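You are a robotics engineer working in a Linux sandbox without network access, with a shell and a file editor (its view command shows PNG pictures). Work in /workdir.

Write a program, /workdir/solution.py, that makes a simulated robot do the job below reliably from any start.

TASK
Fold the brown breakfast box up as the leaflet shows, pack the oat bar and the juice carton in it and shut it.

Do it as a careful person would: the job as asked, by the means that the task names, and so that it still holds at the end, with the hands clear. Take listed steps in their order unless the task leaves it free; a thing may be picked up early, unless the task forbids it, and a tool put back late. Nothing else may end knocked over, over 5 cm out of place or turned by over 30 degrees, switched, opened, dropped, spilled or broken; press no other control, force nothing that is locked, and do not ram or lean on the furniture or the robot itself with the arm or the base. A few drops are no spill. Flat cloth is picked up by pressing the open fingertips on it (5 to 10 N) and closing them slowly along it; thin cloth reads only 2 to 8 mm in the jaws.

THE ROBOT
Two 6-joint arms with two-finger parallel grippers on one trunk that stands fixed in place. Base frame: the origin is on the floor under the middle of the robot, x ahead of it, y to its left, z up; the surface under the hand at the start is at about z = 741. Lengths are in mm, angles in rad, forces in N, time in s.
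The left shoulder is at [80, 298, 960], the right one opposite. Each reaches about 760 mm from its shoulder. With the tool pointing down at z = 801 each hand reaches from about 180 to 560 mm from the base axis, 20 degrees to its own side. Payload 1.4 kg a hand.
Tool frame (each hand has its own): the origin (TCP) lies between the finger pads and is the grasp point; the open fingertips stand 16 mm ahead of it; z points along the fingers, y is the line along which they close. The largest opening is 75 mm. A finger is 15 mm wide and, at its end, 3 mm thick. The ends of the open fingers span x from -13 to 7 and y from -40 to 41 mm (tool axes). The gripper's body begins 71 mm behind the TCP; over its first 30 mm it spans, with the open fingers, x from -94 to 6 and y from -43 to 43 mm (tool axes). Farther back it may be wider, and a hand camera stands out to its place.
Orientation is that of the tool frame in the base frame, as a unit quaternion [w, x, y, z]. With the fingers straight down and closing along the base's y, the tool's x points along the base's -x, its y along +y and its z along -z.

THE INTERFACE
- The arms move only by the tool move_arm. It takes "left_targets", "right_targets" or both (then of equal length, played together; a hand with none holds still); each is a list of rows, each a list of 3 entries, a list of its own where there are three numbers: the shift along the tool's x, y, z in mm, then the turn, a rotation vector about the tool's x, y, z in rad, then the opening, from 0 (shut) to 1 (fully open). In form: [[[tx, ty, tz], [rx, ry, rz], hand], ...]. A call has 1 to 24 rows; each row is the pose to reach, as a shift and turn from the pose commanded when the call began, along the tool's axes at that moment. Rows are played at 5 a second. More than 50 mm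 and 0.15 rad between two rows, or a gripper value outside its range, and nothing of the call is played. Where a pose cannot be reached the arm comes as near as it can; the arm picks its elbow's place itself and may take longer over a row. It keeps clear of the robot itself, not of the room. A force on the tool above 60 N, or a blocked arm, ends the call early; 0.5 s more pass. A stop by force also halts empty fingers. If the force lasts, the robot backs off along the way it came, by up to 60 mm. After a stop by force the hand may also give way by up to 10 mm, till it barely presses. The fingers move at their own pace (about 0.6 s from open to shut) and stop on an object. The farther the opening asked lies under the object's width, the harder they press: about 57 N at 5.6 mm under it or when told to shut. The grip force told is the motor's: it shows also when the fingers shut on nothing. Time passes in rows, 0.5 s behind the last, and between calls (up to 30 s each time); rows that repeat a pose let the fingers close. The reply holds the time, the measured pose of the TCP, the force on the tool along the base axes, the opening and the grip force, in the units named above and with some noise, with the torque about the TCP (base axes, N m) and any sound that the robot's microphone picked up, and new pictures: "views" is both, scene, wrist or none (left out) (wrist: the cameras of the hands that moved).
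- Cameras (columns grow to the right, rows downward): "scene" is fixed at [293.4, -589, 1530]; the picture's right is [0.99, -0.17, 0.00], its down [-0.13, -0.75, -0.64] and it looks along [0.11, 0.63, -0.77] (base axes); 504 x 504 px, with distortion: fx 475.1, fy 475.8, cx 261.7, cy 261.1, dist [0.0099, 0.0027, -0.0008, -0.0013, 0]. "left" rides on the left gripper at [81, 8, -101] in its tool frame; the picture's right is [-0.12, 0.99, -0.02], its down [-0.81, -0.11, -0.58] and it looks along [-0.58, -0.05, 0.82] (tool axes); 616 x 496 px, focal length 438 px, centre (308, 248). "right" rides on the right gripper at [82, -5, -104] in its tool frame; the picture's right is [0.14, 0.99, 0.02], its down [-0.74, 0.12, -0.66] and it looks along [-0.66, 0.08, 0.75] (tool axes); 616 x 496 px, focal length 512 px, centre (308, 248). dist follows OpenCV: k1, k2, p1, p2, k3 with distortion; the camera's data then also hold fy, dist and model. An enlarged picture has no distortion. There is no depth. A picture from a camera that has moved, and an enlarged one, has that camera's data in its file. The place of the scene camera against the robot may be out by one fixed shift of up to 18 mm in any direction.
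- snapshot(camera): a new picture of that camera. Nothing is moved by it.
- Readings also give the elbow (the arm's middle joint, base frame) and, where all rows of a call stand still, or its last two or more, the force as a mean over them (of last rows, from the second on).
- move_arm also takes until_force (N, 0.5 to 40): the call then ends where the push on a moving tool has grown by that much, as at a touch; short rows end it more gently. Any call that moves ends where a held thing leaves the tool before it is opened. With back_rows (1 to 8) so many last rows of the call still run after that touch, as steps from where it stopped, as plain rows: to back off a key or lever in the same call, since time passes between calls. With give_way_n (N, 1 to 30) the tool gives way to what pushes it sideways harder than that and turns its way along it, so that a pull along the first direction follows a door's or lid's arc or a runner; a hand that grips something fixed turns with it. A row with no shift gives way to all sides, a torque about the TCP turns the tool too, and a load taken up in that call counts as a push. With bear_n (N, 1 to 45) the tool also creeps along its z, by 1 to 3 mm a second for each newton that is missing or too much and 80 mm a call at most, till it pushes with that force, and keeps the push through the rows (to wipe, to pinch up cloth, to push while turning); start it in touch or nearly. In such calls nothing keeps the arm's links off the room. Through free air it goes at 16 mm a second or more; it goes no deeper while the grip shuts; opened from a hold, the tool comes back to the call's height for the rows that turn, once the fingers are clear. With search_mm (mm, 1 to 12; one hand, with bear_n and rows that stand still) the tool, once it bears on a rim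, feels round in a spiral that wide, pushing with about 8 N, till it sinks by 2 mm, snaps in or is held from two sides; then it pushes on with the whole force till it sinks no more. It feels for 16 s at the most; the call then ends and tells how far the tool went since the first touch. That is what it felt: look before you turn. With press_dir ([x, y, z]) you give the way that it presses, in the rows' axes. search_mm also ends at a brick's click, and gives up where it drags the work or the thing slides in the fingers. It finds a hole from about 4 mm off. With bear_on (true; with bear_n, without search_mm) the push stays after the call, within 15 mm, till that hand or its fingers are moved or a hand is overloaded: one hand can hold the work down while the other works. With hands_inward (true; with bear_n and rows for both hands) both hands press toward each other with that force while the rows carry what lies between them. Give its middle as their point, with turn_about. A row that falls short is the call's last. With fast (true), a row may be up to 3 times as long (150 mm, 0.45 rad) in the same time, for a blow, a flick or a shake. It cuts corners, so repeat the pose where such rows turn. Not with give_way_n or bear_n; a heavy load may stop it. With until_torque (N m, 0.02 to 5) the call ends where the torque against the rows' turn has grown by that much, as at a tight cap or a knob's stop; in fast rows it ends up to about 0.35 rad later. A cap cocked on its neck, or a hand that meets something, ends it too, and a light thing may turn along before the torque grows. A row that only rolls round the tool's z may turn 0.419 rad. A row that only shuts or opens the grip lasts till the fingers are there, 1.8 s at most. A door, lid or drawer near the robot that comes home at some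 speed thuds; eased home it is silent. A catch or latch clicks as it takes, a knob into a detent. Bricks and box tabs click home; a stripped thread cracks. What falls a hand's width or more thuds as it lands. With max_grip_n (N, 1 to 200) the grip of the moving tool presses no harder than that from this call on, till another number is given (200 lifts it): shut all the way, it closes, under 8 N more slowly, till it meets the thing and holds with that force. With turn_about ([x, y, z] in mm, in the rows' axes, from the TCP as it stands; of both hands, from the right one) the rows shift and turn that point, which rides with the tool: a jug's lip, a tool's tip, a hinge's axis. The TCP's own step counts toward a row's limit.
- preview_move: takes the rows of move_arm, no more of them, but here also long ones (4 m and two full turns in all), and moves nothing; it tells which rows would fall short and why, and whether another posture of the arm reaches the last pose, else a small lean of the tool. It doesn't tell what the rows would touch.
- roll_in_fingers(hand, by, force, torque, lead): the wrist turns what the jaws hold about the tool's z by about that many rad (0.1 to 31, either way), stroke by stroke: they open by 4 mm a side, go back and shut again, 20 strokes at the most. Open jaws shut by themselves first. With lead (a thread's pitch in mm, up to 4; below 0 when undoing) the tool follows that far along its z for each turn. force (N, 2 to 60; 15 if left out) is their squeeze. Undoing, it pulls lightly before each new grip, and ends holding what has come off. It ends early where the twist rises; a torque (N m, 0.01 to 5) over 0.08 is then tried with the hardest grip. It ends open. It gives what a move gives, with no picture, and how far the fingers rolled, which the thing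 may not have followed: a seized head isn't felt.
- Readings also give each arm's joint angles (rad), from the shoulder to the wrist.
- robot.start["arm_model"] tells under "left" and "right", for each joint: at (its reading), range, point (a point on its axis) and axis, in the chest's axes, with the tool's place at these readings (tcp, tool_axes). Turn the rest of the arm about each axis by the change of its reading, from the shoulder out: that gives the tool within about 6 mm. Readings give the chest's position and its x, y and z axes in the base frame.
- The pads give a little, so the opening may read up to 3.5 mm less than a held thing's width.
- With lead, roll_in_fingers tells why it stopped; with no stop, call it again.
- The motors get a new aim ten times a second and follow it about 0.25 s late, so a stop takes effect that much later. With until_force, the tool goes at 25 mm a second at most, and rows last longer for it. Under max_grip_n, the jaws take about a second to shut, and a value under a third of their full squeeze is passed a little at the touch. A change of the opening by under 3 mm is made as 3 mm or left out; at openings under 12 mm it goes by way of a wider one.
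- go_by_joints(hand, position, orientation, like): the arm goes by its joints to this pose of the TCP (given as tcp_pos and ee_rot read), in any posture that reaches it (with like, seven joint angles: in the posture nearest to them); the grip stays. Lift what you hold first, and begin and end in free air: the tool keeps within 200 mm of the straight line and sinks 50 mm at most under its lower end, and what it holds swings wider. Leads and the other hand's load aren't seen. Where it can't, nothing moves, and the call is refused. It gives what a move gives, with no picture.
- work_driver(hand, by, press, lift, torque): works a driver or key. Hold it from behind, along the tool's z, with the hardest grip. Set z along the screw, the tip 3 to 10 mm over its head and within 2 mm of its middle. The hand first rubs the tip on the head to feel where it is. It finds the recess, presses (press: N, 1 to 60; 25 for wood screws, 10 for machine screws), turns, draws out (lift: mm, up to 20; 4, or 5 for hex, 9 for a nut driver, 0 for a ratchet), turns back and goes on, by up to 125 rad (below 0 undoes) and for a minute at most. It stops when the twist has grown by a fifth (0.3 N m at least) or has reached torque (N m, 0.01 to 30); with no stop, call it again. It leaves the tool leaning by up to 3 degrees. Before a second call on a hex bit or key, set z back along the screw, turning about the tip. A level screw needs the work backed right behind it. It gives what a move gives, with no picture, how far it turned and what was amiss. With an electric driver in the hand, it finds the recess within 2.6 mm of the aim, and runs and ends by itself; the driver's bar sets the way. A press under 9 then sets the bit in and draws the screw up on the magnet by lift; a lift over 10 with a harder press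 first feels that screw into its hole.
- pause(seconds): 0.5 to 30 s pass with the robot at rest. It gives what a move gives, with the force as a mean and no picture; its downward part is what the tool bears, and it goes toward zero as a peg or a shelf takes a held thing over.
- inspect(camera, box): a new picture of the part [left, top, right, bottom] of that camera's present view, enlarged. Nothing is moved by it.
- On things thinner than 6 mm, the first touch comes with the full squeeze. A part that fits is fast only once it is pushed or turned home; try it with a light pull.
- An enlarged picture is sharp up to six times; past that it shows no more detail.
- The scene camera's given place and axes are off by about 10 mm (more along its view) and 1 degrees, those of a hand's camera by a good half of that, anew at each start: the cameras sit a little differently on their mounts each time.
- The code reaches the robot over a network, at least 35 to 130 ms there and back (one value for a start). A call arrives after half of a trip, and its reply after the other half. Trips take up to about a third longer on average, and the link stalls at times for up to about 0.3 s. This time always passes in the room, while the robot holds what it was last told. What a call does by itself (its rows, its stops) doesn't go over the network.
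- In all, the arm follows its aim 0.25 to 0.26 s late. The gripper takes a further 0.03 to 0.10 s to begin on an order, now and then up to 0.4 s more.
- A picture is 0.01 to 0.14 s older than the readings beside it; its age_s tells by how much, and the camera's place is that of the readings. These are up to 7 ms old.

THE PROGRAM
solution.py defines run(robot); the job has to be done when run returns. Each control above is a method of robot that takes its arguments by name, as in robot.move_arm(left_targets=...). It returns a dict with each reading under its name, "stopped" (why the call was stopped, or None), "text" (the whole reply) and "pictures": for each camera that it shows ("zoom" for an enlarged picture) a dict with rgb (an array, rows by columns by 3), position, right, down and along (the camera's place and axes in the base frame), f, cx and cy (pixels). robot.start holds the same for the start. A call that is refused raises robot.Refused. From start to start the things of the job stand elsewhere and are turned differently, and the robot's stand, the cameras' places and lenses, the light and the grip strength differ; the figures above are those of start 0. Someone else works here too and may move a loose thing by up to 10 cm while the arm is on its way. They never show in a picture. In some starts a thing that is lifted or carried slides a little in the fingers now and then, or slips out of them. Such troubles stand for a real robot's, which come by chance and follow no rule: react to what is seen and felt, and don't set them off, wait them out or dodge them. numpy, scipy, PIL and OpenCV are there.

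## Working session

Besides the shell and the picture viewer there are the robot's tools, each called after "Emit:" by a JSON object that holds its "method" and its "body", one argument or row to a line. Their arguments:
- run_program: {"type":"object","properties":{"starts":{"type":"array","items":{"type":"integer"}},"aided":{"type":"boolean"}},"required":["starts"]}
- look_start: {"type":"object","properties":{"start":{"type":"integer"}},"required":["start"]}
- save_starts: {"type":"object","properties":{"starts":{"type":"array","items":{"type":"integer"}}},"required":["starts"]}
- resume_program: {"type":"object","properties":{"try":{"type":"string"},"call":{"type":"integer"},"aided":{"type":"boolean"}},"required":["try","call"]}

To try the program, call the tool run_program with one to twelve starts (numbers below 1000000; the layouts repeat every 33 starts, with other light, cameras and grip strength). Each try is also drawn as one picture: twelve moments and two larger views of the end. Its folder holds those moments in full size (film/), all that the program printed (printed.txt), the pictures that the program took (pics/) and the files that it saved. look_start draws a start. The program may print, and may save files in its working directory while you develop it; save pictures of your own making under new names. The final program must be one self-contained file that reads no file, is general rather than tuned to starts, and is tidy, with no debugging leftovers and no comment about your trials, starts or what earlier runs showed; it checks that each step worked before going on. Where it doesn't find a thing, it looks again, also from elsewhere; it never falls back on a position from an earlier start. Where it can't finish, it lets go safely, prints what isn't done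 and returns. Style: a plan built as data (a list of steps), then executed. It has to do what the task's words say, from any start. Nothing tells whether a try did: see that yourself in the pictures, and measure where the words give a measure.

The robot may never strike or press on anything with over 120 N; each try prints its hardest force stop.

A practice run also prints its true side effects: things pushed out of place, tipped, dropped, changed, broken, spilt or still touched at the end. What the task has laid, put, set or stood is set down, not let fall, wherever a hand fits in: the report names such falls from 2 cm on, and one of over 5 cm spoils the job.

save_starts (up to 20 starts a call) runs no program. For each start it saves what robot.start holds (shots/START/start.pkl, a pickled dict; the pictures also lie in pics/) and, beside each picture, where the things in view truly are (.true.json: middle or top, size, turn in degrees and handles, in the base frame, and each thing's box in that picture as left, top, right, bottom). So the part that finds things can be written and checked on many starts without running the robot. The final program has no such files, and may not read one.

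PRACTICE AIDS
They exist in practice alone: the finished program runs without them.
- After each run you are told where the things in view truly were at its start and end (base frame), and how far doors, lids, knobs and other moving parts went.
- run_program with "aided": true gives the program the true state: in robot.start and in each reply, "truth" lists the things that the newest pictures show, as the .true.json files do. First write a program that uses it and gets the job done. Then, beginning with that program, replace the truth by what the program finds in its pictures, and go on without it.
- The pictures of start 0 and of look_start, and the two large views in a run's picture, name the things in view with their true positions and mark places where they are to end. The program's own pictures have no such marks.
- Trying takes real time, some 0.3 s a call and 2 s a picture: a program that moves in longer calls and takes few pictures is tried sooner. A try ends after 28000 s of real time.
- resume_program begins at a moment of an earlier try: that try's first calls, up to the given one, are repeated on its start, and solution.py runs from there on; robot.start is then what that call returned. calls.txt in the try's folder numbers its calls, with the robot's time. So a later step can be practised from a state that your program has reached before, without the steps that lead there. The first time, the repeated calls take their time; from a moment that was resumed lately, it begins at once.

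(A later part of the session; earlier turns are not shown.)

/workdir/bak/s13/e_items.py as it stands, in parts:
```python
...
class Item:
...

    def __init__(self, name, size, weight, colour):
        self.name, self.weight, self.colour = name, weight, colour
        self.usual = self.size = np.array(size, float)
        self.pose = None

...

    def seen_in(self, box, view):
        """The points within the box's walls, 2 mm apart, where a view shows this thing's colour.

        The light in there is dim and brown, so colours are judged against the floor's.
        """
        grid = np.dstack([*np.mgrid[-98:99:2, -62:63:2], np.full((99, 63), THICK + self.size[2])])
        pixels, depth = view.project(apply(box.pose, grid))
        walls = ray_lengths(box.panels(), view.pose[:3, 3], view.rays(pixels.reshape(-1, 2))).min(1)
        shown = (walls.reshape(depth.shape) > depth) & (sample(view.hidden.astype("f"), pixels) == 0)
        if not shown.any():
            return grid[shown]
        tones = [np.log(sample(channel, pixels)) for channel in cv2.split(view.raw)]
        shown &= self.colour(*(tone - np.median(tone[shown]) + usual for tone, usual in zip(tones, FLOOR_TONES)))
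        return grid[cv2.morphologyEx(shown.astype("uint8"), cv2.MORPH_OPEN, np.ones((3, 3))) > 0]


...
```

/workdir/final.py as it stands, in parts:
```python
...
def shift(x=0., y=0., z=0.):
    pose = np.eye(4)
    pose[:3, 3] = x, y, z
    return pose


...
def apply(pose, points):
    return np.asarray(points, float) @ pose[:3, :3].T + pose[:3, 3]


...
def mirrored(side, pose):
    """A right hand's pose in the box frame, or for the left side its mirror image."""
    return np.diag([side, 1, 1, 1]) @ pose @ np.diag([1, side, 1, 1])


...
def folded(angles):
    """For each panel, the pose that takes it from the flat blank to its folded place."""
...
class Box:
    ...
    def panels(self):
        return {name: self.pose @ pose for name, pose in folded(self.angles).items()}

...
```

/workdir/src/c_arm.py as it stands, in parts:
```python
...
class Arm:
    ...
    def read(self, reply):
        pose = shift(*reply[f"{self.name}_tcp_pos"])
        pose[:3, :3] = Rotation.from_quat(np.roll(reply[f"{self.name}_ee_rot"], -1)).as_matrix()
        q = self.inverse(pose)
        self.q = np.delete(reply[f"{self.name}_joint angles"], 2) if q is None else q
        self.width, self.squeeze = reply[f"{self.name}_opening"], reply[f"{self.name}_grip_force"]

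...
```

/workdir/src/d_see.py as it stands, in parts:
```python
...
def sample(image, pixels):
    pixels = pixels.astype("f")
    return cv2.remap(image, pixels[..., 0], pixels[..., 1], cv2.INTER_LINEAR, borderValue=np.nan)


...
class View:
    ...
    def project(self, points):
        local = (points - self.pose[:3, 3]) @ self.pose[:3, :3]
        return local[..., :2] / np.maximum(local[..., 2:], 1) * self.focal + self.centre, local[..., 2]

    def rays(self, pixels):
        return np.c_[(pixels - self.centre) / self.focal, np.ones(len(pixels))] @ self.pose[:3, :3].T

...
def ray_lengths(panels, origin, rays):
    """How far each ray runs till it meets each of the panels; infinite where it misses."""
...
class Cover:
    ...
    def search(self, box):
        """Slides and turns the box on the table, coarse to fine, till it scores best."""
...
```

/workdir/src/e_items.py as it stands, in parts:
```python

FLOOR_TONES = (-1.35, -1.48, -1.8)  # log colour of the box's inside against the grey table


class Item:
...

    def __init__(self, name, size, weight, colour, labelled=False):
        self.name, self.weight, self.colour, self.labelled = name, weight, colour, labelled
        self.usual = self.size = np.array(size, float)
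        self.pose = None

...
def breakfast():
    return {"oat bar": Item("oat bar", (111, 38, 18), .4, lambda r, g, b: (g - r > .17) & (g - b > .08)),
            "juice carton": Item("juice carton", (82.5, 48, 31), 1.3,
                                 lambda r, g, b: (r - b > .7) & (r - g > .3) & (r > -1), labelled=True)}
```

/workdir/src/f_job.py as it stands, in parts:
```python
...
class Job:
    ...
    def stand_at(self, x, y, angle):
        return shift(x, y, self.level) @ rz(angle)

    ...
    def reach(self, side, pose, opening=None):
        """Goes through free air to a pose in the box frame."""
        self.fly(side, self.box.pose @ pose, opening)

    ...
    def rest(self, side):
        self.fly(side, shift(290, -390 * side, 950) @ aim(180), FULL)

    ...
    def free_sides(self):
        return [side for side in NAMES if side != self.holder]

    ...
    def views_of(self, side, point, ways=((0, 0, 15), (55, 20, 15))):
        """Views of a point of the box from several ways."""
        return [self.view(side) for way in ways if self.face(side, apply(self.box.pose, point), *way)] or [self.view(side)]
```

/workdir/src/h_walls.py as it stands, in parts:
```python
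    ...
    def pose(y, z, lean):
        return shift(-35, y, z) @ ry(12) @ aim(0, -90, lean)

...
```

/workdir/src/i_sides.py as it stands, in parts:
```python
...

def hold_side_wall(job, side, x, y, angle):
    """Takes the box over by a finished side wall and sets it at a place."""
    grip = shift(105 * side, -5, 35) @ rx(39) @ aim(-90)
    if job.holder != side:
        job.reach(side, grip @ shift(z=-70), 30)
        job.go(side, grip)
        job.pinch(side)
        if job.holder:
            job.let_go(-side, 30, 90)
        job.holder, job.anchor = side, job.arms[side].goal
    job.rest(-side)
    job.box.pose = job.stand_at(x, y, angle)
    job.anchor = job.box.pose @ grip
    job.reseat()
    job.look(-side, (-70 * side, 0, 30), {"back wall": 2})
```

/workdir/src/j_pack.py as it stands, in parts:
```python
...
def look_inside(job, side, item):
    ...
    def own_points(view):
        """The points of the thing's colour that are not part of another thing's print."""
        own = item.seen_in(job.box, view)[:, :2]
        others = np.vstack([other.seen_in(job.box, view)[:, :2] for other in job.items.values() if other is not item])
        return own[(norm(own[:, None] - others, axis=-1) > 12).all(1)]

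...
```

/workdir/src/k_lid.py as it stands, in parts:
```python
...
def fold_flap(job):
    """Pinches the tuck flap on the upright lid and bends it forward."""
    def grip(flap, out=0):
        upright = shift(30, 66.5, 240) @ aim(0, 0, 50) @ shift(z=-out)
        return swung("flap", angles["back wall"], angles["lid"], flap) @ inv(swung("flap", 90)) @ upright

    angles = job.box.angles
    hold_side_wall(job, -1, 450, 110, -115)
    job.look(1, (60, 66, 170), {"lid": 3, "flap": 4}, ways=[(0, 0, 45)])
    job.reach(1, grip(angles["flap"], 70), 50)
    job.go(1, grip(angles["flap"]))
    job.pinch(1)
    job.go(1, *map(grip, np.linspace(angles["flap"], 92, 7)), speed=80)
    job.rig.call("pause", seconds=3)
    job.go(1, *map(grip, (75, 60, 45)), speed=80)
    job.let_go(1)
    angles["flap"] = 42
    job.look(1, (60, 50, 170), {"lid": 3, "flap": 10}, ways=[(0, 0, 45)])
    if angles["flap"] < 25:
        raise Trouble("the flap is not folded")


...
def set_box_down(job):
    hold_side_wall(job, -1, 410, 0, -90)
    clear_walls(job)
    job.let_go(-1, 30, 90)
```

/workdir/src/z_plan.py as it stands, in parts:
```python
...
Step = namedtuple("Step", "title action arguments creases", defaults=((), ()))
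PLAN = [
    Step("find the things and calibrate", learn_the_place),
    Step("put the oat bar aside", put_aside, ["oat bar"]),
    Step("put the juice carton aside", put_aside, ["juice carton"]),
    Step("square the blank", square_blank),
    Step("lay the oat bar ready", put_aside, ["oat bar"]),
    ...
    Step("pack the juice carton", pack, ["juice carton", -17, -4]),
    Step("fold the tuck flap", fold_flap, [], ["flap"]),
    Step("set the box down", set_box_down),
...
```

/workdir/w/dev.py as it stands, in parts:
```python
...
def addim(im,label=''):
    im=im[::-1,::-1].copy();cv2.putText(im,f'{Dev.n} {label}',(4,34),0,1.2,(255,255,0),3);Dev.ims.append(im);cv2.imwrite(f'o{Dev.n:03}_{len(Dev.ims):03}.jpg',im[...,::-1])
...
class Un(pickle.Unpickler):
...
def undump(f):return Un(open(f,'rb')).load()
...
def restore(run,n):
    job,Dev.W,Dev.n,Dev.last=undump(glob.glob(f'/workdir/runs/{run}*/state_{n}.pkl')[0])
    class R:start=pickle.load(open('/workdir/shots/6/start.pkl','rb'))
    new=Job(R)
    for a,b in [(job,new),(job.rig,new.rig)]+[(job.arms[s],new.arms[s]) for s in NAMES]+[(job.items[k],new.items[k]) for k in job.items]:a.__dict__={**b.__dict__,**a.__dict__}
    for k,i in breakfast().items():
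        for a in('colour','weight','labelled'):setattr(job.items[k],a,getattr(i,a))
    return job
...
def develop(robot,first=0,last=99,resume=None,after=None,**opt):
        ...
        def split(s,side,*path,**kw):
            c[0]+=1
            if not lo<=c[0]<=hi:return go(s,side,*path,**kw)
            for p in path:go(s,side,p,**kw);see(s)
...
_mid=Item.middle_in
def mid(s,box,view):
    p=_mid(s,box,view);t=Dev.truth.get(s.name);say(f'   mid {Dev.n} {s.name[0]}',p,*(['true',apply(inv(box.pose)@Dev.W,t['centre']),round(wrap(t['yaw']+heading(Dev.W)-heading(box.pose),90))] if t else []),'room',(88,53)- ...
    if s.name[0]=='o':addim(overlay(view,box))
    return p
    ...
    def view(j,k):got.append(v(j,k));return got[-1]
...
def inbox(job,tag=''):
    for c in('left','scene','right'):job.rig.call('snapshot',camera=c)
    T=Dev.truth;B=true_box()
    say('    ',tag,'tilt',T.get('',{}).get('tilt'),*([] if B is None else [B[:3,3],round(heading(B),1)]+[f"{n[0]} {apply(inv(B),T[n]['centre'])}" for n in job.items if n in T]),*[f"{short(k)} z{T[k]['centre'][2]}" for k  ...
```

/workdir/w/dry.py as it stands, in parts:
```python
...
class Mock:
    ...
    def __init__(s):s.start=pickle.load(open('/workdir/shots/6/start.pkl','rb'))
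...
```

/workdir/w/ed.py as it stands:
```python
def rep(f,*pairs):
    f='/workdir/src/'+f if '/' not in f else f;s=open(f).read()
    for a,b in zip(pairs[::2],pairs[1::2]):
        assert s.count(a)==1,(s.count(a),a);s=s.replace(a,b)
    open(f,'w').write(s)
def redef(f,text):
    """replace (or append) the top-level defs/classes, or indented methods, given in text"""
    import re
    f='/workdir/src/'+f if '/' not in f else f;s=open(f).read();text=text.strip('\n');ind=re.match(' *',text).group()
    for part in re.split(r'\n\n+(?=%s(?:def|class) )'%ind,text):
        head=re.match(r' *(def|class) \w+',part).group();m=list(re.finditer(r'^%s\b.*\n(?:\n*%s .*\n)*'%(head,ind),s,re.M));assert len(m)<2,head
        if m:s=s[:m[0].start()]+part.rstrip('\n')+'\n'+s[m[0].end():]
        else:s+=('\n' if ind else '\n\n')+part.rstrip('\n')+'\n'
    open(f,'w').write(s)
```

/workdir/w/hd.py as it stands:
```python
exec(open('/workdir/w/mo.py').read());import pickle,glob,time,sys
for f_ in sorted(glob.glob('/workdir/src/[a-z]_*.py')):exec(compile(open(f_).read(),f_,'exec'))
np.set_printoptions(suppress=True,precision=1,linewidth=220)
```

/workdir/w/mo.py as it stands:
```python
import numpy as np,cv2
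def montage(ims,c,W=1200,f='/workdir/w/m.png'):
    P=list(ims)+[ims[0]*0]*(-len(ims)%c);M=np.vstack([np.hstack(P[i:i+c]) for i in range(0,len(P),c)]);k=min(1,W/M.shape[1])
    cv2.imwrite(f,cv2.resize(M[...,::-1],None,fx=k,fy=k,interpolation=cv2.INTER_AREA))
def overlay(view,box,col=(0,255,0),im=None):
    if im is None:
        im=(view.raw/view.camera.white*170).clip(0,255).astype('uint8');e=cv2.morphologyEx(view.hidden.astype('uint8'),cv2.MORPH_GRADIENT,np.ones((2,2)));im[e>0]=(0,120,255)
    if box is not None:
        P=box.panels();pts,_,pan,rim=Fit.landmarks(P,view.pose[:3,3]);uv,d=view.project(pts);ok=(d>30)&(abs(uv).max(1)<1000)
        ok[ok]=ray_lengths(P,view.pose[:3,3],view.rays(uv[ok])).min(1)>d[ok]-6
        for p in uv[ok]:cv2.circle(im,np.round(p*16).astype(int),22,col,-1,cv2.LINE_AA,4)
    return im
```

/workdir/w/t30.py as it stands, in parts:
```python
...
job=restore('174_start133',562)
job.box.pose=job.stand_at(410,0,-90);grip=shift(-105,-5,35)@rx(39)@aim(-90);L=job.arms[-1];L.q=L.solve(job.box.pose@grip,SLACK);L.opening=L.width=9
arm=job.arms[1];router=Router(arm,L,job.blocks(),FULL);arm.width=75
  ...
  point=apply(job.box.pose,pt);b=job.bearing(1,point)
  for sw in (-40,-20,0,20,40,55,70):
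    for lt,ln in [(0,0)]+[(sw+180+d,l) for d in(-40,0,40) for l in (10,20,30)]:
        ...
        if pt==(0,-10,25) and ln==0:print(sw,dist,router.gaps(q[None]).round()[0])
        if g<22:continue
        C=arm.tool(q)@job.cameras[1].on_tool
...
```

Emit:
{"method": "resume_program", "body": {
  "try": "174_start133",
  "call": 562,
  "aided": true
}}

```text
start 133: the program ran to its end; ended at 1222 s after 37 calls; force stops 0; side effects: togo left side is still touched; togo left inner is still touched; picture: runs/176_start133/film.png
truly, at the start (base frame, mm): brown breakfast box middle [406.0, 180.0, 744.0], turned -158.0 degrees; oat bar middle [510.0, 419.0, 751.0], turned -18.0 degrees; brown breakfast box inside top [408.0, 176.0, 746.0], turned -158.0 degrees; juice carton middle [273.0, -47.0, 758.0], turned -89.0 degrees; brown breakfast box front wall middle [369.0, 273.0, 744.0], turned to 0.0 degrees (shut 90.0, open 0.0); brown breakfast box right front ear middle [244.0, 222.0, 744.0], turned to -0.0 degrees (shut 90.0, open 0.0); brown breakfast box right outer wall middle [274.0, 127.0, 744.0], turned to -0.0 degrees (shut 90.0, open 0.0); brown breakfast box right wall top middle [239.0, 112.0, 744.0], turned to -0.0 degrees (shut 90.0, open 0.0); brown breakfast box left front ear middle [494.0, 323.0, 744.0], turned to -0.0 degrees (shut 90.0, open 0.0); brown breakfast box right inner wall middle [204.0, 99.0, 744.0], turned to -0.0 degrees (shut 90.0, open 0.0); brown breakfast box left outer wall middle [539.0, 233.0, 744.0], turned to 0.0 degrees (shut 90.0, open 0.0); brown breakfast box back wall middle [444.0, 86.0, 744.0], turned to -0.0 degrees (shut 90.0, open 0.0); brown breakfast box right back ear middle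 [318.0, 37.0, 744.0], turned to 0.0 degrees (shut 90.0, open 0.0); brown breakfast box right lid wing middle [367.0, -53.0, 744.0], turned to 0.0 degrees (shut 90.0, open 0.0); brown breakfast box left wall top middle [574.0, 247.0, 744.0], turned to 0.0 degrees (shut 90.0, open 0.0); brown breakfast box tuck flap middle [517.0, -95.0, 744.0], turned to -0.0 degrees (shut 90.0, open 0.0)
truly, at the end (base frame, mm): brown breakfast box middle [408.0, 0.0, 744.0], turned -89.0 degrees; oat bar middle [454.0, 36.0, 755.0], turned -90.0 degrees; brown breakfast box inside top [412.0, 0.0, 746.0], turned -89.0 degrees; juice carton middle [388.0, -38.0, 761.0], turned -1.0 degrees; brown breakfast box left inner wall middle [407.0, 102.0, 780.0], turned to 93.2 degrees (shut 90.0, open 0.0); brown breakfast box left outer wall middle [407.0, 109.0, 779.0], turned to 89.6 degrees (shut 90.0, open 0.0); brown breakfast box left wall top middle [407.0, 105.0, 813.0], turned to 87.2 degrees (shut 90.0, open 0.0); brown breakfast box left front ear middle [370.0, 105.0, 778.0], turned to 89.6 degrees (shut 90.0, open 0.0); brown breakfast box left lid wing middle [475.0, 124.0, 879.0], turned to 0.0 degrees (shut 90.0, open 0.0); brown breakfast box front wall middle [341.0, 0.0, 779.0], turned to 89.6 degrees (shut 90.0, open 0.0); brown breakfast box back wall middle [475.0, 1.0, 779.0], turned to 89.6 degrees (shut 90.0, open 0.0); brown breakfast box lid middle [476.0, 1.0, 878.0], turned to -0.7 degrees (shut 90.0, open 0.0); brown breakfast box tuck flap middle [456.0, 1.0, 965.0], turned to 45.7 degrees (shut 90.0, open 0.0); brown breakfast box right wall top middle [409.0, -105.0, 814.0], turned to 86.0 degrees (shut 90.0, open 0.0); brown breakfast box right outer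 wall middle [409.0, -108.0, 779.0], turned to 89.6 degrees (shut 90.0, open 0.0); brown breakfast box right lid wing middle [477.0, -122.0, 880.0], turned to 0.0 degrees (shut 90.0, open 0.0)
truly, parts that move: brown breakfast box front wall turns from 90 (shut) to 0 (open) degrees: 0 at the start, 0 to 89.6 on the way, 89.6 at the end; brown breakfast box right front ear turns from 90 (shut) to 0 (open) degrees: -0 at the start, -0 to -0 on the way, -0 at the end; brown breakfast box right outer wall turns from 90 (shut) to 0 (open) degrees: -0 at the start, -0 to 89.6 on the way, 89.6 at the end; brown breakfast box right wall top turns from 90 (shut) to 0 (open) degrees: -0 at the start, -0 to 86 on the way, 86 at the end; brown breakfast box left front ear turns from 90 (shut) to 0 (open) degrees: -0 at the start, -0 to 89.8 on the way, 89.6 at the end; brown breakfast box right inner wall turns from 90 (shut) to 0 (open) degrees: -0 at the start, -0 to -0 on the way, -0 at the end; brown breakfast box left outer wall turns from 90 (shut) to 0 (open) degrees: 0 at the start, 0 to 90.2 on the way, 89.6 at the end; brown breakfast box back wall turns from 90 (shut) to 0 (open) degrees: -0 at the start, -0 to 89.6 on the way, 89.6 at the end
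done 49s
```

```bash
cd /workdir && w/lg | cut -c1-220
```

```text
176_start133
== 562: end
 tilt 0 [448.2 111.4 742.5] -115.1 o [-35.9 47. 11.5] lwt z813.0 rwt z814.0 fw z779.0 bw z779.0
 tilt 0 [448. 111.2 742.5] -115.2 o [-36.3 47. 11.5] j [40.5 -17.4 18.5] lwt z813.0 rwt z814.0 fw z779.0 bw z779.0
570 l [-105 -5 35] e[-1.8 2.1 0.9] f[0.2 0.5 -1.3] w8.6
 tilt 0 [443.6 90.4 743.5] -110.1 o [-35.9 46.9 11.5] j [40.4 -18.9 17.5] lwt z814.0 rwt z814.0 fw z779.0 bw z780.0
574 l [-105 -5 35] e[-1.4 -0.2 0.3] f[0.1 0.2 -1.1] w8.6
 tilt 0 [433.2 69.4 742.5] -105.2 o [-35.2 47.2 12.5] j [40.6 -18.2 18.5] lwt z813.0 rwt z814.0 fw z779.0 bw z779.0
578 l [-105 -5 35] e[-0.9 1.2 0.1] f[0.2 0.1 -1. ] w8.6
 tilt 0 [426.4 45.6 742.5] -100.2 o [-35.3 47.1 11.5] j [40.5 -18.5 18.5] lwt z813.0 rwt z814.0 fw z779.0 bw z779.0
582 l [-105 -5 35] e[-1.9 -0.5 -0.1] f[0.4 0.3 -2. ] w8.6
 tilt 0 [417.2 25. 742.5] -95.1 o [-35.3 46.9 11.5] j [39.9 -19.8 18.5] lwt z813.0 rwt z814.0 fw z779.0 bw z779.0
586 l [-105 -5 35] e[-2.9 -2.2 -0.2] f[0.3 0. -1.6] w8.6
 tilt 0 [407.4 4. 743.5] -89.8 o [-35.9 46.7 11.5] j [38.9 -19.5 18.5] lwt z814.0 rwt z814.0 fw z779.0 bw z779.0
590 l [-105 -5 35] e[-2.4 -2.8 -0.2] f[0.3 0.7 -0.6] w21.8
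 tilt 0 [407.4 4. 742.5] -89.8 o [-35.9 46.7 11.5] j [38.9 -19.5 18.5] lwt z813.0 rwt z814.0 fw z779.0 bw z779.0
596 l [-105 -5 35] e[0.9 2.7 1. ] f[-0.3 -1.3 1.6] w8.8
 tilt 0 [407.8 0.4 742.5] -89.5 o [-35.2 46.5 12.5] j [38.2 -20.2 18.5] lwt z813.0 rwt z814.0 fw z779.0 bw z779.0
== 599: end2
done 49s
```

```bash
cd /workdir && cat > solution.py <<'E'
exec(open('/workdir/w/dev.py').read())
TRIES=1
def slide(job):
    grip=shift(-105,-5,35)@rx(39)@aim(-90);job.rest(1);inbox(job);A=job.box.pose;B=job.stand_at(410,0,-90)
    def lifted(P):
        up=dict(force=2.3*Z,moment=-.25*Y)
        job.go(-1,At(shift(z=8)@grip,**up),speed=40);inbox(job,'up');job.box.pose=P
        job.go(-1,At(shift(z=8)@grip,**up),grip,speed=40);inbox(job,'lifted')
    def dragged(P,f,speed):
        job.box.pose=P;job.go(-1,At(force=f*Z),At(grip,force=f*Z),speed=speed);inbox(job,f'drag {f} {speed}')
    lifted(B);lifted(A)
    for f,v in((0,40),(0,20),(-2,20),(-2,40)):dragged(B,f,v);dragged(A,f,v)
def run(robot):develop(robot,first=21,last=21,resume=('174_start133',562),after=slide)
E
```

```text
(no output)
```

Emit:
{"method": "resume_program", "body": {
  "try": "174_start133",
  "call": 562,
  "aided": true
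}}

```text
start 133: the program ran to its end; ended at 1271 s after 56 calls; force stops 0; side effects: togo left side is still touched; togo left inner is still touched; picture: runs/177_start133/film.png
truly, at the start (base frame, mm): brown breakfast box middle [406.0, 180.0, 744.0], turned -158.0 degrees; oat bar middle [510.0, 419.0, 751.0], turned -18.0 degrees; brown breakfast box inside top [408.0, 176.0, 746.0], turned -158.0 degrees; juice carton middle [273.0, -47.0, 758.0], turned -89.0 degrees; brown breakfast box front wall middle [369.0, 273.0, 744.0], turned to 0.0 degrees (shut 90.0, open 0.0); brown breakfast box right front ear middle [244.0, 222.0, 744.0], turned to -0.0 degrees (shut 90.0, open 0.0); brown breakfast box right outer wall middle [274.0, 127.0, 744.0], turned to -0.0 degrees (shut 90.0, open 0.0); brown breakfast box right wall top middle [239.0, 112.0, 744.0], turned to -0.0 degrees (shut 90.0, open 0.0); brown breakfast box left front ear middle [494.0, 323.0, 744.0], turned to -0.0 degrees (shut 90.0, open 0.0); brown breakfast box right inner wall middle [204.0, 99.0, 744.0], turned to -0.0 degrees (shut 90.0, open 0.0); brown breakfast box left outer wall middle [539.0, 233.0, 744.0], turned to 0.0 degrees (shut 90.0, open 0.0); brown breakfast box back wall middle [444.0, 86.0, 744.0], turned to -0.0 degrees (shut 90.0, open 0.0); brown breakfast box right back ear middle [318.0, 37.0, 744.0], turned to 0.0 degrees (shut 90.0, open 0.0); brown breakfast box right lid wing middle [367.0, -53.0, 744.0], turned to 0.0 degrees (shut 90.0, open 0.0); brown breakfast box left wall top middle [574.0, 247.0, 744.0], turned to 0.0 degrees (shut 90.0, open 0.0); brown breakfast box tuck flap middle [517.0, -95.0, 744.0], turned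 to -0.0 degrees (shut 90.0, open 0.0)
truly, at the end (base frame, mm): brown breakfast box middle [449.0, 111.0, 744.0], turned -115.0 degrees; oat bar middle [506.0, 124.0, 754.0], turned -115.0 degrees; brown breakfast box inside top [453.0, 109.0, 746.0], turned -115.0 degrees; juice carton middle [407.0, 90.0, 761.0], turned -30.0 degrees; brown breakfast box left front ear middle [460.0, 221.0, 778.0], turned to 89.6 degrees (shut 90.0, open 0.0); brown breakfast box left inner wall middle [492.0, 203.0, 780.0], turned to 92.7 degrees (shut 90.0, open 0.0); brown breakfast box left outer wall middle [495.0, 209.0, 779.0], turned to 89.7 degrees (shut 90.0, open 0.0); brown breakfast box left wall top middle [494.0, 206.0, 813.0], turned to 87.7 degrees (shut 90.0, open 0.0); brown breakfast box front wall middle [389.0, 139.0, 779.0], turned to 89.7 degrees (shut 90.0, open 0.0); brown breakfast box left lid wing middle [563.0, 194.0, 879.0], turned to 0.0 degrees (shut 90.0, open 0.0); brown breakfast box back wall middle [510.0, 83.0, 779.0], turned to 89.7 degrees (shut 90.0, open 0.0); brown breakfast box lid middle [511.0, 82.0, 878.0], turned to -0.8 degrees (shut 90.0, open 0.0); brown breakfast box right wall top middle [405.0, 15.0, 814.0], turned to 86.0 degrees (shut 90.0, open 0.0); brown breakfast box right outer wall middle [404.0, 12.0, 779.0], turned to 89.6 degrees (shut 90.0, open 0.0); brown breakfast box tuck flap middle [492.0, 91.0, 965.0], turned to 45.7 degrees (shut 90.0, open 0.0); brown breakfast box right lid wing middle [460.0, -30.0, 879.0], turned to 0.0 degrees (shut 90.0, open 0.0)
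truly, parts that move: brown breakfast box front wall turns from 90 (shut) to 0 (open) degrees: 0 at the start, 0 to 89.7 on the way, 89.7 at the end; brown breakfast box right front ear turns from 90 (shut) to 0 (open) degrees: -0 at the start, -0 to -0 on the way, -0 at the end; brown breakfast box right outer wall turns from 90 (shut) to 0 (open) degrees: -0 at the start, -0 to 89.6 on the way, 89.6 at the end; brown breakfast box right wall top turns from 90 (shut) to 0 (open) degrees: -0 at the start, -0 to 86 on the way, 86 at the end; brown breakfast box left front ear turns from 90 (shut) to 0 (open) degrees: -0 at the start, -0 to 89.7 on the way, 89.6 at the end; brown breakfast box right inner wall turns from 90 (shut) to 0 (open) degrees: -0 at the start, -0 to -0 on the way, -0 at the end; brown breakfast box left outer wall turns from 90 (shut) to 0 (open) degrees: 0 at the start, 0 to 90.1 on the way, 89.7 at the end; brown breakfast box back wall turns from 90 (shut) to 0 (open) degrees: -0 at the start, -0 to 89.7 on the way, 89.7 at the end
done 190s
```

```bash
cd /workdir && w/lg | cut -c1-220
```

```text
177_start133
== 562: end
 tilt 0 [448.2 111.2 742.5] -115.2 o [-36.2 46.9 11.5] j [40.5 -17.6 18.5] lwt z813.0 rwt z814.0 fw z779.0 bw z779.0
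567 l [-105 -5 43] e[1.3 -0.3 -3.4] f[1.1 -3.8 8.4] w8.6
 up tilt 1 [447.4 111.4 744.5] -115.4 o [-36.1 46.6 12.5] j [41.8 -17.1 18.5] lwt z817.0 rwt z814.0 fw z781.0 bw z781.0
571 l [-105 -5 35] e[0.2 -1.4 -0.8] f[-0.1 0.4 -0.3] w8.6
 lifted tilt 0 [408.6 1.2 742.5] -89.8 o [-35.7 46.5 11.5] j [41.1 -17.7 18.5] lwt z813.0 rwt z814.0 fw z779.0 bw z779.0
575 l [-105 -5 43] e[0.8 0.3 -1.3] f[1. 0.9 0.9] w8.6
 up tilt 1 [410.4 1. 749.5] -89.8 o [-35.9 46.7 11.5] j [40.9 -17.5 17.5] lwt z821.0 rwt z819.0 fw z785.0 bw z785.0
579 l [-105 -5 35] e[-2.9 -2.6 0.1] f[0.3 1.8 -2.7] w8.6
 lifted tilt 0 [449.6 114.6 742.5] -114.3 o [-35.8 46.8 11.5] j [41.3 -17.1 18.5] lwt z813.0 rwt z814.0 fw z779.0 bw z779.0
583 l [-105 -5 35] e[-1. -1.4 0. ] f[-0.1 -0.4 1.2] w8.6
 drag 0 40 tilt 0 [407.4 2.2 743.5] -90.2 o [-35.9 46.5 11.5] j [37.3 -21.3 18.5] lwt z814.0 rwt z814.0 fw z779.0 bw z779.0
587 l [-105 -5 35] e[0. -1. -0.] f[0.1 -0.2 0.7] w8.6
 drag 0 40 tilt 0 [449.4 110.6 742.5] -114.3 o [-35.5 46.1 11.5] j [39.7 -20.9 18.5] lwt z813.0 rwt z814.0 fw z779.0 bw z779.0
592 l [-105 -5 35] e[-2.8 -0.2 -0.2] f[0.2 -1. 2. ] w8.6
 drag 0 20 tilt 0 [409.6 4.4 743.5] -89.7 o [-35.4 46.6 11.5] j [36.3 -23.8 17.5] lwt z814.0 rwt z814.0 fw z779.0 bw z779.0
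597 l [-105 -5 35] e[2.3 -0.9 0.1] f[-0.2 -1. 1.8] w8.6
 drag 0 20 tilt 0 [448.2 109. 742.5] -114.7 o [-35.6 46.1 11.5] j [42.8 -21.2 18.5] lwt z813.0 rwt z814.0 fw z779.0 bw z779.0
602 l [-105 -5 35] e[-3.6 -5.3 -4.6] f[0. -0.5 -0.2] w8.6
 drag -2 20 tilt 0 [408.6 5. 742.5] -89.8 o [-35.9 46.5 11.5] j [37.9 -25.7 18.5] lwt z814.0 rwt z814.0 fw z779.0 bw z779.0
607 l [-105 -5 35] e[2.4 -4.1 -4.4] f[-0.2 -0.8 0.3] w8.6
 drag -2 20 tilt 0 [448. 109. 742.5] -115.1 o [-36. 46.1 11.5] j [41. -23.9 18.5] lwt z813.0 rwt z814.0 fw z779.0 bw z779.0
611 l [-105 -5 35] e[-2.2 -4.9 -4.7] f[-0.2 -0.5 0.1] w8.6
 drag -2 40 tilt 0 [407.6 3.6 742.5] -90.3 o [-35.6 46.2 12.5] j [35.7 -30.4 18.5] lwt z814.0 rwt z814.0 fw z779.0 bw z779.0
615 l [-105 -5 35] e[0.2 -3.9 -4. ] f[0.2 -0.3 -0.6] w8.6
 drag -2 40 tilt 0 [449.4 110.8 742.5] -114.8 o [-35.7 45.8 11.5] j [36.7 -29.8 18.5] lwt z813.0 rwt z814.0 fw z779.0 bw z779.0
== 618: end2
done 190s
```

```bash
cd /workdir && sed -i "s/job.box.pose=job.stand_at(410,0,-90)/job.box.angles['flap']=0;job.box.pose=job.stand_at(450,110,-115)/; /if pt==(0,-10,25) and ln==0/d; s/if g<22:continue/if g<32:continue/; s/for sw in (-40,-20,0,20,40,55,70)/for sw in (-75,-60,-40,-20,0,20,40,60,80,100)/" w/t30.py && python w/t30.py | cut -c1-220
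```

```text
(no output)
```

```bash
cd /workdir && cat w/t30.py | head -20 && sed -i 's/        if g<32:continue/        if pt==(-30,-10,25) and ln==0 and sw in(-40,0,40):print(sw,dist,router.gaps(q[None]).round()[0])\n        if g<26:continue/' w/t30.py && python w/t30.py | cut -c1-220
```

```text
exec(open('/workdir/w/dev.py').read())
job=restore('174_start133',562)
job.box.angles['flap']=0;job.box.pose=job.stand_at(450,110,-115);grip=shift(-105,-5,35)@rx(39)@aim(-90);L=job.arms[-1];L.q=L.solve(job.box.pose@grip,SLACK);L.opening=L.width=9
arm=job.arms[1];router=Router(arm,L,job.blocks(),FULL);arm.width=75
pic=pickle.load(open('/workdir/shots/6/start.pkl','rb'))['pictures']['right']
res=[]
for pt in [(0,-10,25),(-30,-10,25),(-60,-10,25),(0,-40,25),(-30,-30,25),(0,10,25)]:
  point=apply(job.box.pose,pt);b=job.bearing(1,point)
  for sw in (-75,-60,-40,-20,0,20,40,60,80,100):
    for lt,ln in [(0,0)]+[(sw+180+d,l) for d in(-40,0,40) for l in (10,20,30)]:
      for dist in (240,280,320):
        pose=job.cameras[1].tip_to_see(point,aim(b+sw,b+lt,ln),dist);q=arm.solve(pose)
        if q is None or not(q[1]>-.4 and .45<q[2]<2.8):continue
        g=router.gaps(q[None]).min()
        if g<32:continue
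        C=arm.tool(q)@job.cameras[1].on_tool
        v=View(job.cameras[1],dict(pic,position=C[:3,3],right=C[:3,0],down=C[:3,1],along=C[:3,2],f=520),L)
        grid=np.dstack([*np.mgrid[-96:97:6,-60:61:6],np.full((33,21),34.)]);grid[...,2]-=13*(grid[...,1]>20)
        px,d=v.project(apply(job.box.pose,grid))
        walls=ray_lengths(job.box.panels(),v.pose[:3,3],v.rays(px.reshape(-1,2))).min(1)
```

```bash
cd /workdir && python - <<'E'
exec(open('w/ed.py').read())
redef('e_items.py','''
    def seen_in(self, box, view):
        """The points within the box's walls where a view shows this thing's colour."""
        return INSIDE[self.marks_in(box, view) > 0]

    def middle_in(self, box, views):
        """Where some views show this thing lying lengthwise in the box, if they do."""
        marks = np.mean([self.marks_in(box, view, self.labelled) for view in views], 0)
        cells = (self.size[1::-1] / 2).astype(int)
        match = cv2.boxFilter(marks, -1, cells, normalize=False, borderType=cv2.BORDER_CONSTANT)
        return INSIDE[match > .97 * match.max()].mean(0) if match.max() > 60 else None
''')
rep('e_items.py','''    def seen_in(self, box, view):
''','''    def marks_in(self, box, view, label=False):
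        """For the points within the box's walls: 1 where a view shows this thing, -1 where it doesn't, 0 if hidden.

        The light in there is dim and brown, so colours are judged against the floor's.
        """
        points = np.dstack([INSIDE, np.full(INSIDE.shape[:2], THICK + self.size[2])])
        pixels, depth = view.project(apply(box.pose, points))
        walls = ray_lengths(box.panels(), view.pose[:3, 3], view.rays(pixels.reshape(-1, 2))).min(1)
        shown = (walls.reshape(depth.shape) > depth) & (sample(view.hidden.astype("f"), pixels) == 0)
        if not shown.any():
            return np.zeros(shown.shape)
        tones = [np.log(sample(channel, pixels)) for channel in cv2.split(view.raw)]
        red, green, blue = (tone - np.median(tone[shown]) + usual for tone, usual in zip(tones, FLOOR_TONES))
        own = shown & (self.colour(red, green, blue) | label & (blue > -1.15))
        return 2. * cv2.morphologyEx(own.astype("uint8"), cv2.MORPH_OPEN, np.ones((3, 3))) - shown

    def seen_in(self, box, view):
''','''against the grey table
''','''against the grey table
INSIDE = np.dstack(np.mgrid[-98:99:2, -62:63:2])
''')
rep('j_pack.py','item.seen_in(job.box, view)[:, :2]','item.seen_in(job.box, view)','other.seen_in(job.box, view)[:, :2]','other.seen_in(job.box, view)')
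E
cat > w/t31.py <<'E'
exec(open('/workdir/w/dev.py').read())
import re as _re,sys
for run in sorted(glob.glob('runs/163_*')+glob.glob('runs/174_*')):
    L=open(run+'/log.txt').read()
    m=_re.search(r'== (\d+): 20 fold.*?# (\d+)',L,_re.S)
    if not m:continue
    job=restore(run[5:],int(m[1]))
    n,V,b0,b1,T,W,args=undump(f'{run}/fit{int(m[2]):03}.pkl');o=[]
    for v in V:v.raw=v.raw.astype('f')+.5
    for k,i in job.items.items():
        p=_mid(i,b1,V);c=apply(inv(b1.pose)@W,T[k]['centre'])[:2] if k in T else np.full(2,np.nan)
        o+=[k[0],c.round(),None if p is None else (p-c).round(),[int((i.marks_in(b1,v,i.labelled)>0).sum()) for v in V],'|']
    print(run[5:],*o)
E
python w/t31.py
```

```text
163_start100 o [-33.  46.] None [495, 409] | j [ 37. -17.] [1. 1.] [913, 719] |
163_start101 o [-28.  45.] None [581, 460] | j [ 32. -16.] [ 1. -0.] [1050, 902] |
163_start102 o [-26.  45.] None [427, 296] | j [ 43. -19.] [-2.  1.] [916, 704] |
163_start103 o [-36.  47.] None [465, 61] | j [ 36. -15.] [1. 1.] [746, 441] |
163_start75 o [-33.  45.] None [375, 348] | j [ 44. -15.] [-1.  1.] [862, 838] |
163_start76 o [-35.  46.] None [416, 310] | j [ 42. -18.] [-1. -0.] [967, 927] |
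163_start78 o [25. 46.] None [373, 108] | j [-37. -17.] [14.  1.] [926, 1139] |
163_start79 o [-38.  48.] None [423, 104] | j [ 40. -18.] [-3.  1.] [914, 685] |
163_start80 o [-29.  46.] None [414, 93] | j [ 41. -16.] [-1.  1.] [915, 806] |
163_start81 o [-38.  46.] None [457, 296] | j [ 37. -17.] [-0.  0.] [883, 760] |
163_start83 o [-34.  46.] None [461, 372] | j [ 45. -17.] [0. 0.] [1056, 298] |
163_start99 o [37. 47.] [-2. -1.] [457, 242] | j [-42. -18.] [ 8. -0.] [1082, 1237] |
174_start104 o [-27.  45.] None [259, 118] | j [ 39. -18.] [ 2. -0.] [918, 754] |
174_start105 o [-27.  46.] None [497, 110] | j [ 41. -17.] [ 2. -1.] [783, 572] |
174_start106 o [-30.  46.] None [350, 152] | j [ 45. -17.] [-1.  1.] [770, 509] |
174_start107 o [-30.  46.] None [431, 241] | j [ 36. -17.] [3. 1.] [845, 665] |
174_start109 o [-40.  46.] None [327, 133] | j [ 39. -15.] [ 2. -0.] [760, 462] |
174_start110 o [-22.  41.] None [458, 328] | j [ 45. -18.] [-1.  2.] [895, 785] |
174_start115 o [-28.  44.] None [444, 452] | j [ 41. -19.] [0. 1.] [971, 1084] |
174_start116 o [-25.  45.] None [194, 78] | j [ 40. -20.] [1. 0.] [739, 441] |
174_start117 o [-35.  46.] None [216, 78] | j [ 48. -19.] [-4.  0.] [955, 754] |
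174_start118 o [-31.  45.] None [276, 27] | j [ 35. -18.] [6. 1.] [995, 800] |
174_start133 o [-37.  47.] None [317, 440] | j [ 39. -17.] [1. 1.] [716, 501] |
174_start135 o [-23.  45.] None [313, 258] | j [ 44. -17.] [-5. -1.] [1109, 932] |
```

```bash
cd /workdir && python - <<'E'
exec(open('w/ed.py').read())
rep('e_items.py','''        marks = np.mean([self.marks_in(box, view, self.labelled) for view in views], 0)
''','''        marks = np.mean([self.marks_in(box, view, self.labelled).clip(-.25) for view in views], 0)
''','match.max() > 60','match.max() > 50')
E
python w/t31.py
```

```text
163_start100 o [-33.  46.] [ 5. -2.] [495, 409] | j [ 37. -17.] [-0.  1.] [913, 719] |
163_start101 o [-28.  45.] [ 7. -2.] [581, 460] | j [ 32. -16.] [ 0. -0.] [1050, 902] |
163_start102 o [-26.  45.] [ 3. -2.] [427, 296] | j [ 43. -19.] [-4.  1.] [916, 704] |
163_start103 o [-36.  47.] [23. -3.] [465, 61] | j [ 36. -15.] [-1.  1.] [746, 441] |
163_start75 o [-33.  45.] [11. -1.] [375, 348] | j [ 44. -15.] [-4.  1.] [862, 838] |
163_start76 o [-35.  46.] [4. 0.] [416, 310] | j [ 42. -18.] [-3. -0.] [967, 927] |
163_start78 o [25. 46.] [-0.  0.] [373, 108] | j [-37. -17.] [13.  1.] [926, 1139] |
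163_start79 o [-38.  48.] [38. -3.] [423, 104] | j [ 40. -18.] [-5.  1.] [914, 685] |
163_start80 o [-29.  46.] [ 7. -2.] [414, 93] | j [ 41. -16.] [-3.  1.] [915, 806] |
163_start81 o [-38.  46.] [ 8. -2.] [457, 296] | j [ 37. -17.] [-3.  1.] [883, 760] |
163_start83 o [-34.  46.] [ 2. -2.] [461, 372] | j [ 45. -17.] [-2.  0.] [1056, 298] |
163_start99 o [37. 47.] [-3. -1.] [457, 242] | j [-42. -18.] [10.  0.] [1082, 1237] |
174_start104 o [-27.  45.] None [259, 118] | j [ 39. -18.] [-0. -1.] [918, 754] |
174_start105 o [-27.  46.] [ 5. -1.] [497, 110] | j [ 41. -17.] [-0. -1.] [783, 572] |
174_start106 o [-30.  46.] [13. -2.] [350, 152] | j [ 45. -17.] [-3.  1.] [770, 509] |
174_start107 o [-30.  46.] [10.  0.] [431, 241] | j [ 36. -17.] [1. 1.] [845, 665] |
174_start109 o [-40.  46.] [41. -2.] [327, 133] | j [ 39. -15.] [ 0. -0.] [760, 462] |
174_start110 o [-22.  41.] [ 2. -1.] [458, 328] | j [ 45. -18.] [-5.  2.] [895, 785] |
174_start115 o [-28.  44.] [ 4. -2.] [444, 452] | j [ 41. -19.] [-2.  1.] [971, 1084] |
174_start116 o [-25.  45.] None [194, 78] | j [ 40. -20.] [-1.  0.] [739, 441] |
174_start117 o [-35.  46.] None [216, 78] | j [ 48. -19.] [-6.  0.] [955, 754] |
174_start118 o [-31.  45.] None [276, 27] | j [ 35. -18.] [3. 1.] [995, 800] |
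174_start133 o [-37.  47.] [ 6. -3.] [317, 440] | j [ 39. -17.] [-1.  1.] [716, 501] |
174_start135 o [-23.  45.] [ 2. -1.] [313, 258] | j [ 44. -17.] [-8. -1.] [1109, 932] |
```

```bash
cd /workdir && python - <<'E'
exec(open('/workdir/w/hd.py').read())
A={k:90 for k in CREASES};F=folded(A)
for k in('right wing','flap'):
    print(k,apply(F[k],np.c_[PANELS[k].outline,np.full(len(PANELS[k].outline),3)]).round().astype(int).tolist())
E
```

```text
right wing [[95, 64, 71], [95, 62, 61], [95, 58, 51], [95, 52, 43], [95, 39, 31], [95, 23, 19], [95, 8, 11], [95, -35, 11], [95, -57, 71]]
flap [[92, -61, 71], [92, -62, 30], [91, -62, 22], [86, -62, 14], [78, -62, 9], [70, -62, 8], [-70, -62, 8], [-78, -62, 9], [-86, -62, 14], [-91, -62, 22], [-92, -62, 30], [-92, -61, 71]]
```

```bash
cd /workdir && python - <<'E'
exec(open('w/ed.py').read())
rep('e_items.py','''    def __init__(self, name, size, weight, colour, labelled=False):
        self.name, self.weight, self.colour, self.labelled = name, weight, colour, labelled
''','''    def __init__(self, name, size, weight, colour):
        self.name, self.weight, self.colour = name, weight, colour
''',', labelled=True)}',')}','self.marks_in(box, view, self.labelled).clip(-.25)','self.marks_in(box, view, label=True)',
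'''"""Where some views show this thing lying lengthwise in the box, if they do."""''','''"""Where some views show this thing and its bright label lying lengthwise in the box, if they do."""''')
redef('j_pack.py','''
def clear_walls(job, name):
    """Draws a packed thing off the front and side walls, if it lies where the flap or a wing has to go."""
    def on_top(point, off=0, push=0):
        return At(shift(*point, THICK + item.size[2] + 2 + off) @ rx(3) @ mirrored(side, aim(0, 0, 18)), 0, -push * Z)

    item, side = job.items[name], job.free_sides()[0]
    room = (91, 51) - item.size[:2] / 2
    for push in (3, 4, 5):
        place = item.middle_in(job.box, job.views_of(side, (70 * side, 0, 30)))
        if place is None or abs(place[0]) < room[0] and place[1] > -room[1]:
            return
        goal = np.clip(place, 12 - room, room - 12)
        job.reach(side, on_top(place, 60).pose, 0)
        job.go(side, on_top(place, 8), speed=60)
        job.go(side, on_top(place), on_top(place, 0, push), on_top(goal, 0, push), speed=20, dwell=2)
        job.go(side, on_top(goal, 5), on_top(goal, 60), speed=60)
''')
rep('k_lid.py','''    hold_side_wall(job, -1, 410, 0, -90)
    clear_walls(job)
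''','''    hold_side_wall(job, -1, 410, 0, -90, packed=True)
''','hold_side_wall(job, -1, 450, 110, -115)','hold_side_wall(job, -1, 450, 110, -115, packed=True)')
rep('i_sides.py','def hold_side_wall(job, side, x, y, angle):','def hold_side_wall(job, side, x, y, angle, packed=False):','''    job.box.pose = job.stand_at(x, y, angle)
    job.anchor = job.box.pose @ grip
''','''    place = job.stand_at(x, y, angle)
    if packed:  # things creep about in a box that is dragged
        job.go(side, *[At(pose @ shift(z=14) @ grip, None, 2.3 * Z, .25 * side * pose[:3, 1]) for pose in (job.box.pose, place)],
               frame=BASE, speed=40)
    job.box.pose, job.anchor = place, place @ grip
''')
rep('z_plan.py','''    Step("fold the tuck flap"''','''    Step("keep the juice carton off the walls", clear_walls, ["juice carton"]),
    Step("fold the tuck flap"''')
rep('w/dev.py',"if s.name[0]=='o':addim(overlay(view,box))","addim(overlay(view[0],box))","for a in('colour','weight','labelled')","for a in('colour','weight')","'room',(88,53)","'room',(91,51)")
E
cat > solution.py <<'E'
exec(open('/workdir/w/dev.py').read())
TRIES=1
PLAN[19]=PLAN[19]._replace(arguments=["juice carton",-31,-4])
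def run(robot):develop(robot,first=19,resume=('174_start133',478))
E
sed -i '58a Item.middle_in=lambda s,b,v:np.array((40,-34.))' w/dry.py; python w/dry.py | tail -3; grep -A14 '20 keep' /tmp/dry/log.txt | cut -c1-200
```

```text
           ~~~~~^^^^^^^^^^^^^^^^^^^^^^^^^^^^^^^^^^^^^^^^^^^^^
TypeError: shift() takes from 0 to 3 positional arguments but 4 were given
```

Emit:
{"method": "resume_program", "body": {
  "try": "174_start133",
  "call": 478,
  "aided": true
}}

```text
start 133: the program ran to its end; ended at 1414 s after 180 calls; force stops 0; side effects: none; picture: runs/178_start133/film.png
truly, at the start (base frame, mm): brown breakfast box middle [406.0, 180.0, 744.0], turned -158.0 degrees; oat bar middle [510.0, 419.0, 751.0], turned -18.0 degrees; brown breakfast box inside top [408.0, 176.0, 746.0], turned -158.0 degrees; juice carton middle [273.0, -47.0, 758.0], turned -89.0 degrees; brown breakfast box front wall middle [369.0, 273.0, 744.0], turned to 0.0 degrees (shut 90.0, open 0.0); brown breakfast box right front ear middle [244.0, 222.0, 744.0], turned to -0.0 degrees (shut 90.0, open 0.0); brown breakfast box right outer wall middle [274.0, 127.0, 744.0], turned to -0.0 degrees (shut 90.0, open 0.0); brown breakfast box right wall top middle [239.0, 112.0, 744.0], turned to -0.0 degrees (shut 90.0, open 0.0); brown breakfast box left front ear middle [494.0, 323.0, 744.0], turned to -0.0 degrees (shut 90.0, open 0.0); brown breakfast box right inner wall middle [204.0, 99.0, 744.0], turned to -0.0 degrees (shut 90.0, open 0.0); brown breakfast box left outer wall middle [539.0, 233.0, 744.0], turned to 0.0 degrees (shut 90.0, open 0.0); brown breakfast box back wall middle [444.0, 86.0, 744.0], turned to -0.0 degrees (shut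 90.0, open 0.0); brown breakfast box right back ear middle [318.0, 37.0, 744.0], turned to 0.0 degrees (shut 90.0, open 0.0); brown breakfast box right lid wing middle [367.0, -53.0, 744.0], turned to 0.0 degrees (shut 90.0, open 0.0); brown breakfast box left wall top middle [574.0, 247.0, 744.0], turned to 0.0 degrees (shut 90.0, open 0.0); brown breakfast box tuck flap middle [517.0, -95.0, 744.0], turned to -0.0 degrees (shut 90.0, open 0.0)
truly, at the end (base frame, mm): brown breakfast box left wall top middle [437.0, 117.0, 814.0], turned to 85.8 degrees (shut 90.0, open 0.0); brown breakfast box right wall top middle [450.0, -93.0, 814.0], turned to 85.9 degrees (shut 90.0, open 0.0); brown breakfast box left lid wing middle [438.0, 109.0, 785.0], turned to 89.1 degrees (shut 90.0, open 0.0); brown breakfast box right lid wing middle [450.0, -85.0, 785.0], turned to 89.1 degrees (shut 90.0, open 0.0); brown breakfast box left inner wall middle [437.0, 113.0, 780.0], turned to 93.6 degrees (shut 90.0, open 0.0); brown breakfast box lid middle [444.0, 12.0, 811.0], turned to 90.9 degrees (shut 90.0, open 0.0); brown breakfast box left outer wall middle [437.0, 120.0, 779.0], turned to 89.6 degrees (shut 90.0, open 0.0); brown breakfast box right inner wall middle [450.0, -89.0, 780.0], turned to 93.5 degrees (shut 90.0, open 0.0); brown breakfast box right front ear middle [414.0, -95.0, 778.0], turned to 89.6 degrees (shut 90.0, open 0.0); brown breakfast box right outer wall middle [451.0, -96.0, 779.0], turned to 89.6 degrees (shut 90.0, open 0.0); brown breakfast box front wall middle [377.0, 8.0, 779.0], turned to 89.3 degrees (shut 90.0, open 0.0); brown breakfast box tuck flap middle [380.0, 8.0, 778.0], turned to 88.7 degrees (shut 90.0, open 0.0); brown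 breakfast box back wall middle [510.0, 16.0, 779.0], turned to 91.1 degrees (shut 90.0, open 0.0); leaflet middle [787.0, 312.0, 875.0], turned -80.0 degrees
truly, parts that move: brown breakfast box front wall turns from 90 (shut) to 0 (open) degrees: 0 at the start, -0.8 to 161.4 on the way, 89.3 at the end; brown breakfast box right front ear turns from 90 (shut) to 0 (open) degrees: -0 at the start, -73.8 to 138.2 on the way, 89.6 at the end; brown breakfast box right outer wall turns from 90 (shut) to 0 (open) degrees: -0 at the start, -0.4 to 90.4 on the way, 89.6 at the end; brown breakfast box right wall top turns from 90 (shut) to 0 (open) degrees: -0 at the start, -0 to 92.4 on the way, 85.9 at the end; brown breakfast box left front ear turns from 90 (shut) to 0 (open) degrees: -0 at the start, -73.8 to 144.1 on the way, 89.6 at the end; brown breakfast box right inner wall turns from 90 (shut) to 0 (open) degrees: -0 at the start, -0 to 101.9 on the way, 93.5 at the end; brown breakfast box left outer wall turns from 90 (shut) to 0 (open) degrees: 0 at the start, -1.3 to 90.3 on the way, 89.6 at the end; brown breakfast box back wall turns from 90 (shut) to 0 (open) degrees: -0 at the start, -0 to 96.4 on the way, 91.1 at the end
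done 655s
```

```bash
cd /workdir && w/lg '== .*: 20 ' '== .*: 23 ' | cut -c1-220
```

```text
178_start133
== 543: 20 keep the juice carton off the walls
 mid 547 j [36. -26.] true [35.1 -28.2 18. ] 0 room [52.8 28.8]
== 547: 21 fold the tuck flap
549 l [490 207 794] e[-0. 1.3 -1.9] f[-1.8 -0.5 4.9] w8.6
550 l [-105 -5 35] e[-1.1 1.2 0.8] f[0.1 -0.1 -0.2] w21.8
552 l [-105 -5 35] e[-0.5 -0.1 -0.6] f[0.1 0.1 -0.5] w8.8
553 l [-105 -5 35] e[-0.7 0.1 -0.3] f[0.1 0. -2.1] w8.8
 # 557 0.92/543 moved [0.7 -5.1 0.1] -0.4 ERR [1.6 -0.6 0.1] -0.2
 # 559 0.80/241 moved [-1.1 0.6 -0.5] 0.0 ERR [0.5 -0. -0.4] -0.2
561 r [30 69 240] e[2.6 -2.2 -4.8] f[-0.5 0.3 0.2] w49.5
562 r [30 69 240] e[-0. -0.3 -1.9] f[0.4 -0.1 0.4] w2.2
563 r [30 29 199] e[-2.5 -4.1 -1.7] f[0.2 0.8 1.6] w2.2
565 r [30 41 229] e[-1.7 -2.4 -0.2] f[0. 0.5 -0.6] w2.2
566 r [30 41 229] e[0.1 -2.8 -0.9] f[0.5 0.1 0.5] w25.0
567 r [419 33 1006] e[0.7 -0.5 2.6] f[-1.7 -1. 0.9] w25.0
 # 569 0.76/252 moved [0.1 -0.9 -0.6] 0.8 ERR [3.2 -2.6 -1. ] -0.2 flap=44
== 569: 22 set the box down
571 l [405 105 794] e[0.1 -0. 0.8] f[0.6 -0.9 0.8] w8.6
572 l [-105 -5 35] e[-0.8 0. -0.2] f[0.3 0.4 -0.9] w21.8
575 l [-105 -5 35] e[0.6 0.6 0.6] f[-0.1 -0.1 0.1] w8.6
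576 l [-105 -5 35] e[0.6 0.6 0.6] f[-0. 0. -2.] w8.6
 # 580 0.92/563 moved [1.4 -5.2 0.2] 0.2 ERR [0.5 -0.9 0.2] -0.1
581 l [-106 0 35] e[-0.2 -0.8 -0.3] f[-0. -0. 0.4] w29.7
582 l [348 105 850] e[2.3 -1.4 2.6] f[-0.9 0.3 0.8] w29.7
== 582: 23 fold the wings into the box
```

```bash
cd /workdir && sed -i "58s/.*/Item.seen_in=lambda s,b,v,*a:np.array([(0,45 if s.name[0]=='o' else -20)]*40)/" w/dry.py && cat > solution.py <<'E'
exec(open('/workdir/w/dev.py').read())
TRIES=1
def wide(job):job.items['juice carton'].size=job.items['juice carton'].size+(40,12,0)
def run(robot):develop(robot,first=20,last=21,resume=('178_start133',543),before=wide)
E
w/lg '== .*: 19 ' '== .*: 20 ' | grep '#'
```

```text
 # 495 0.85/550 moved [0.8 -0.5 0.2] 0.5 ERR [1.7 -0.6 0.2] -0.2
 # 543 0.85/359 moved [-0.1 -0.8 0.3] -0.4 ERR [1.7 0.5 0.5] 0.1
```

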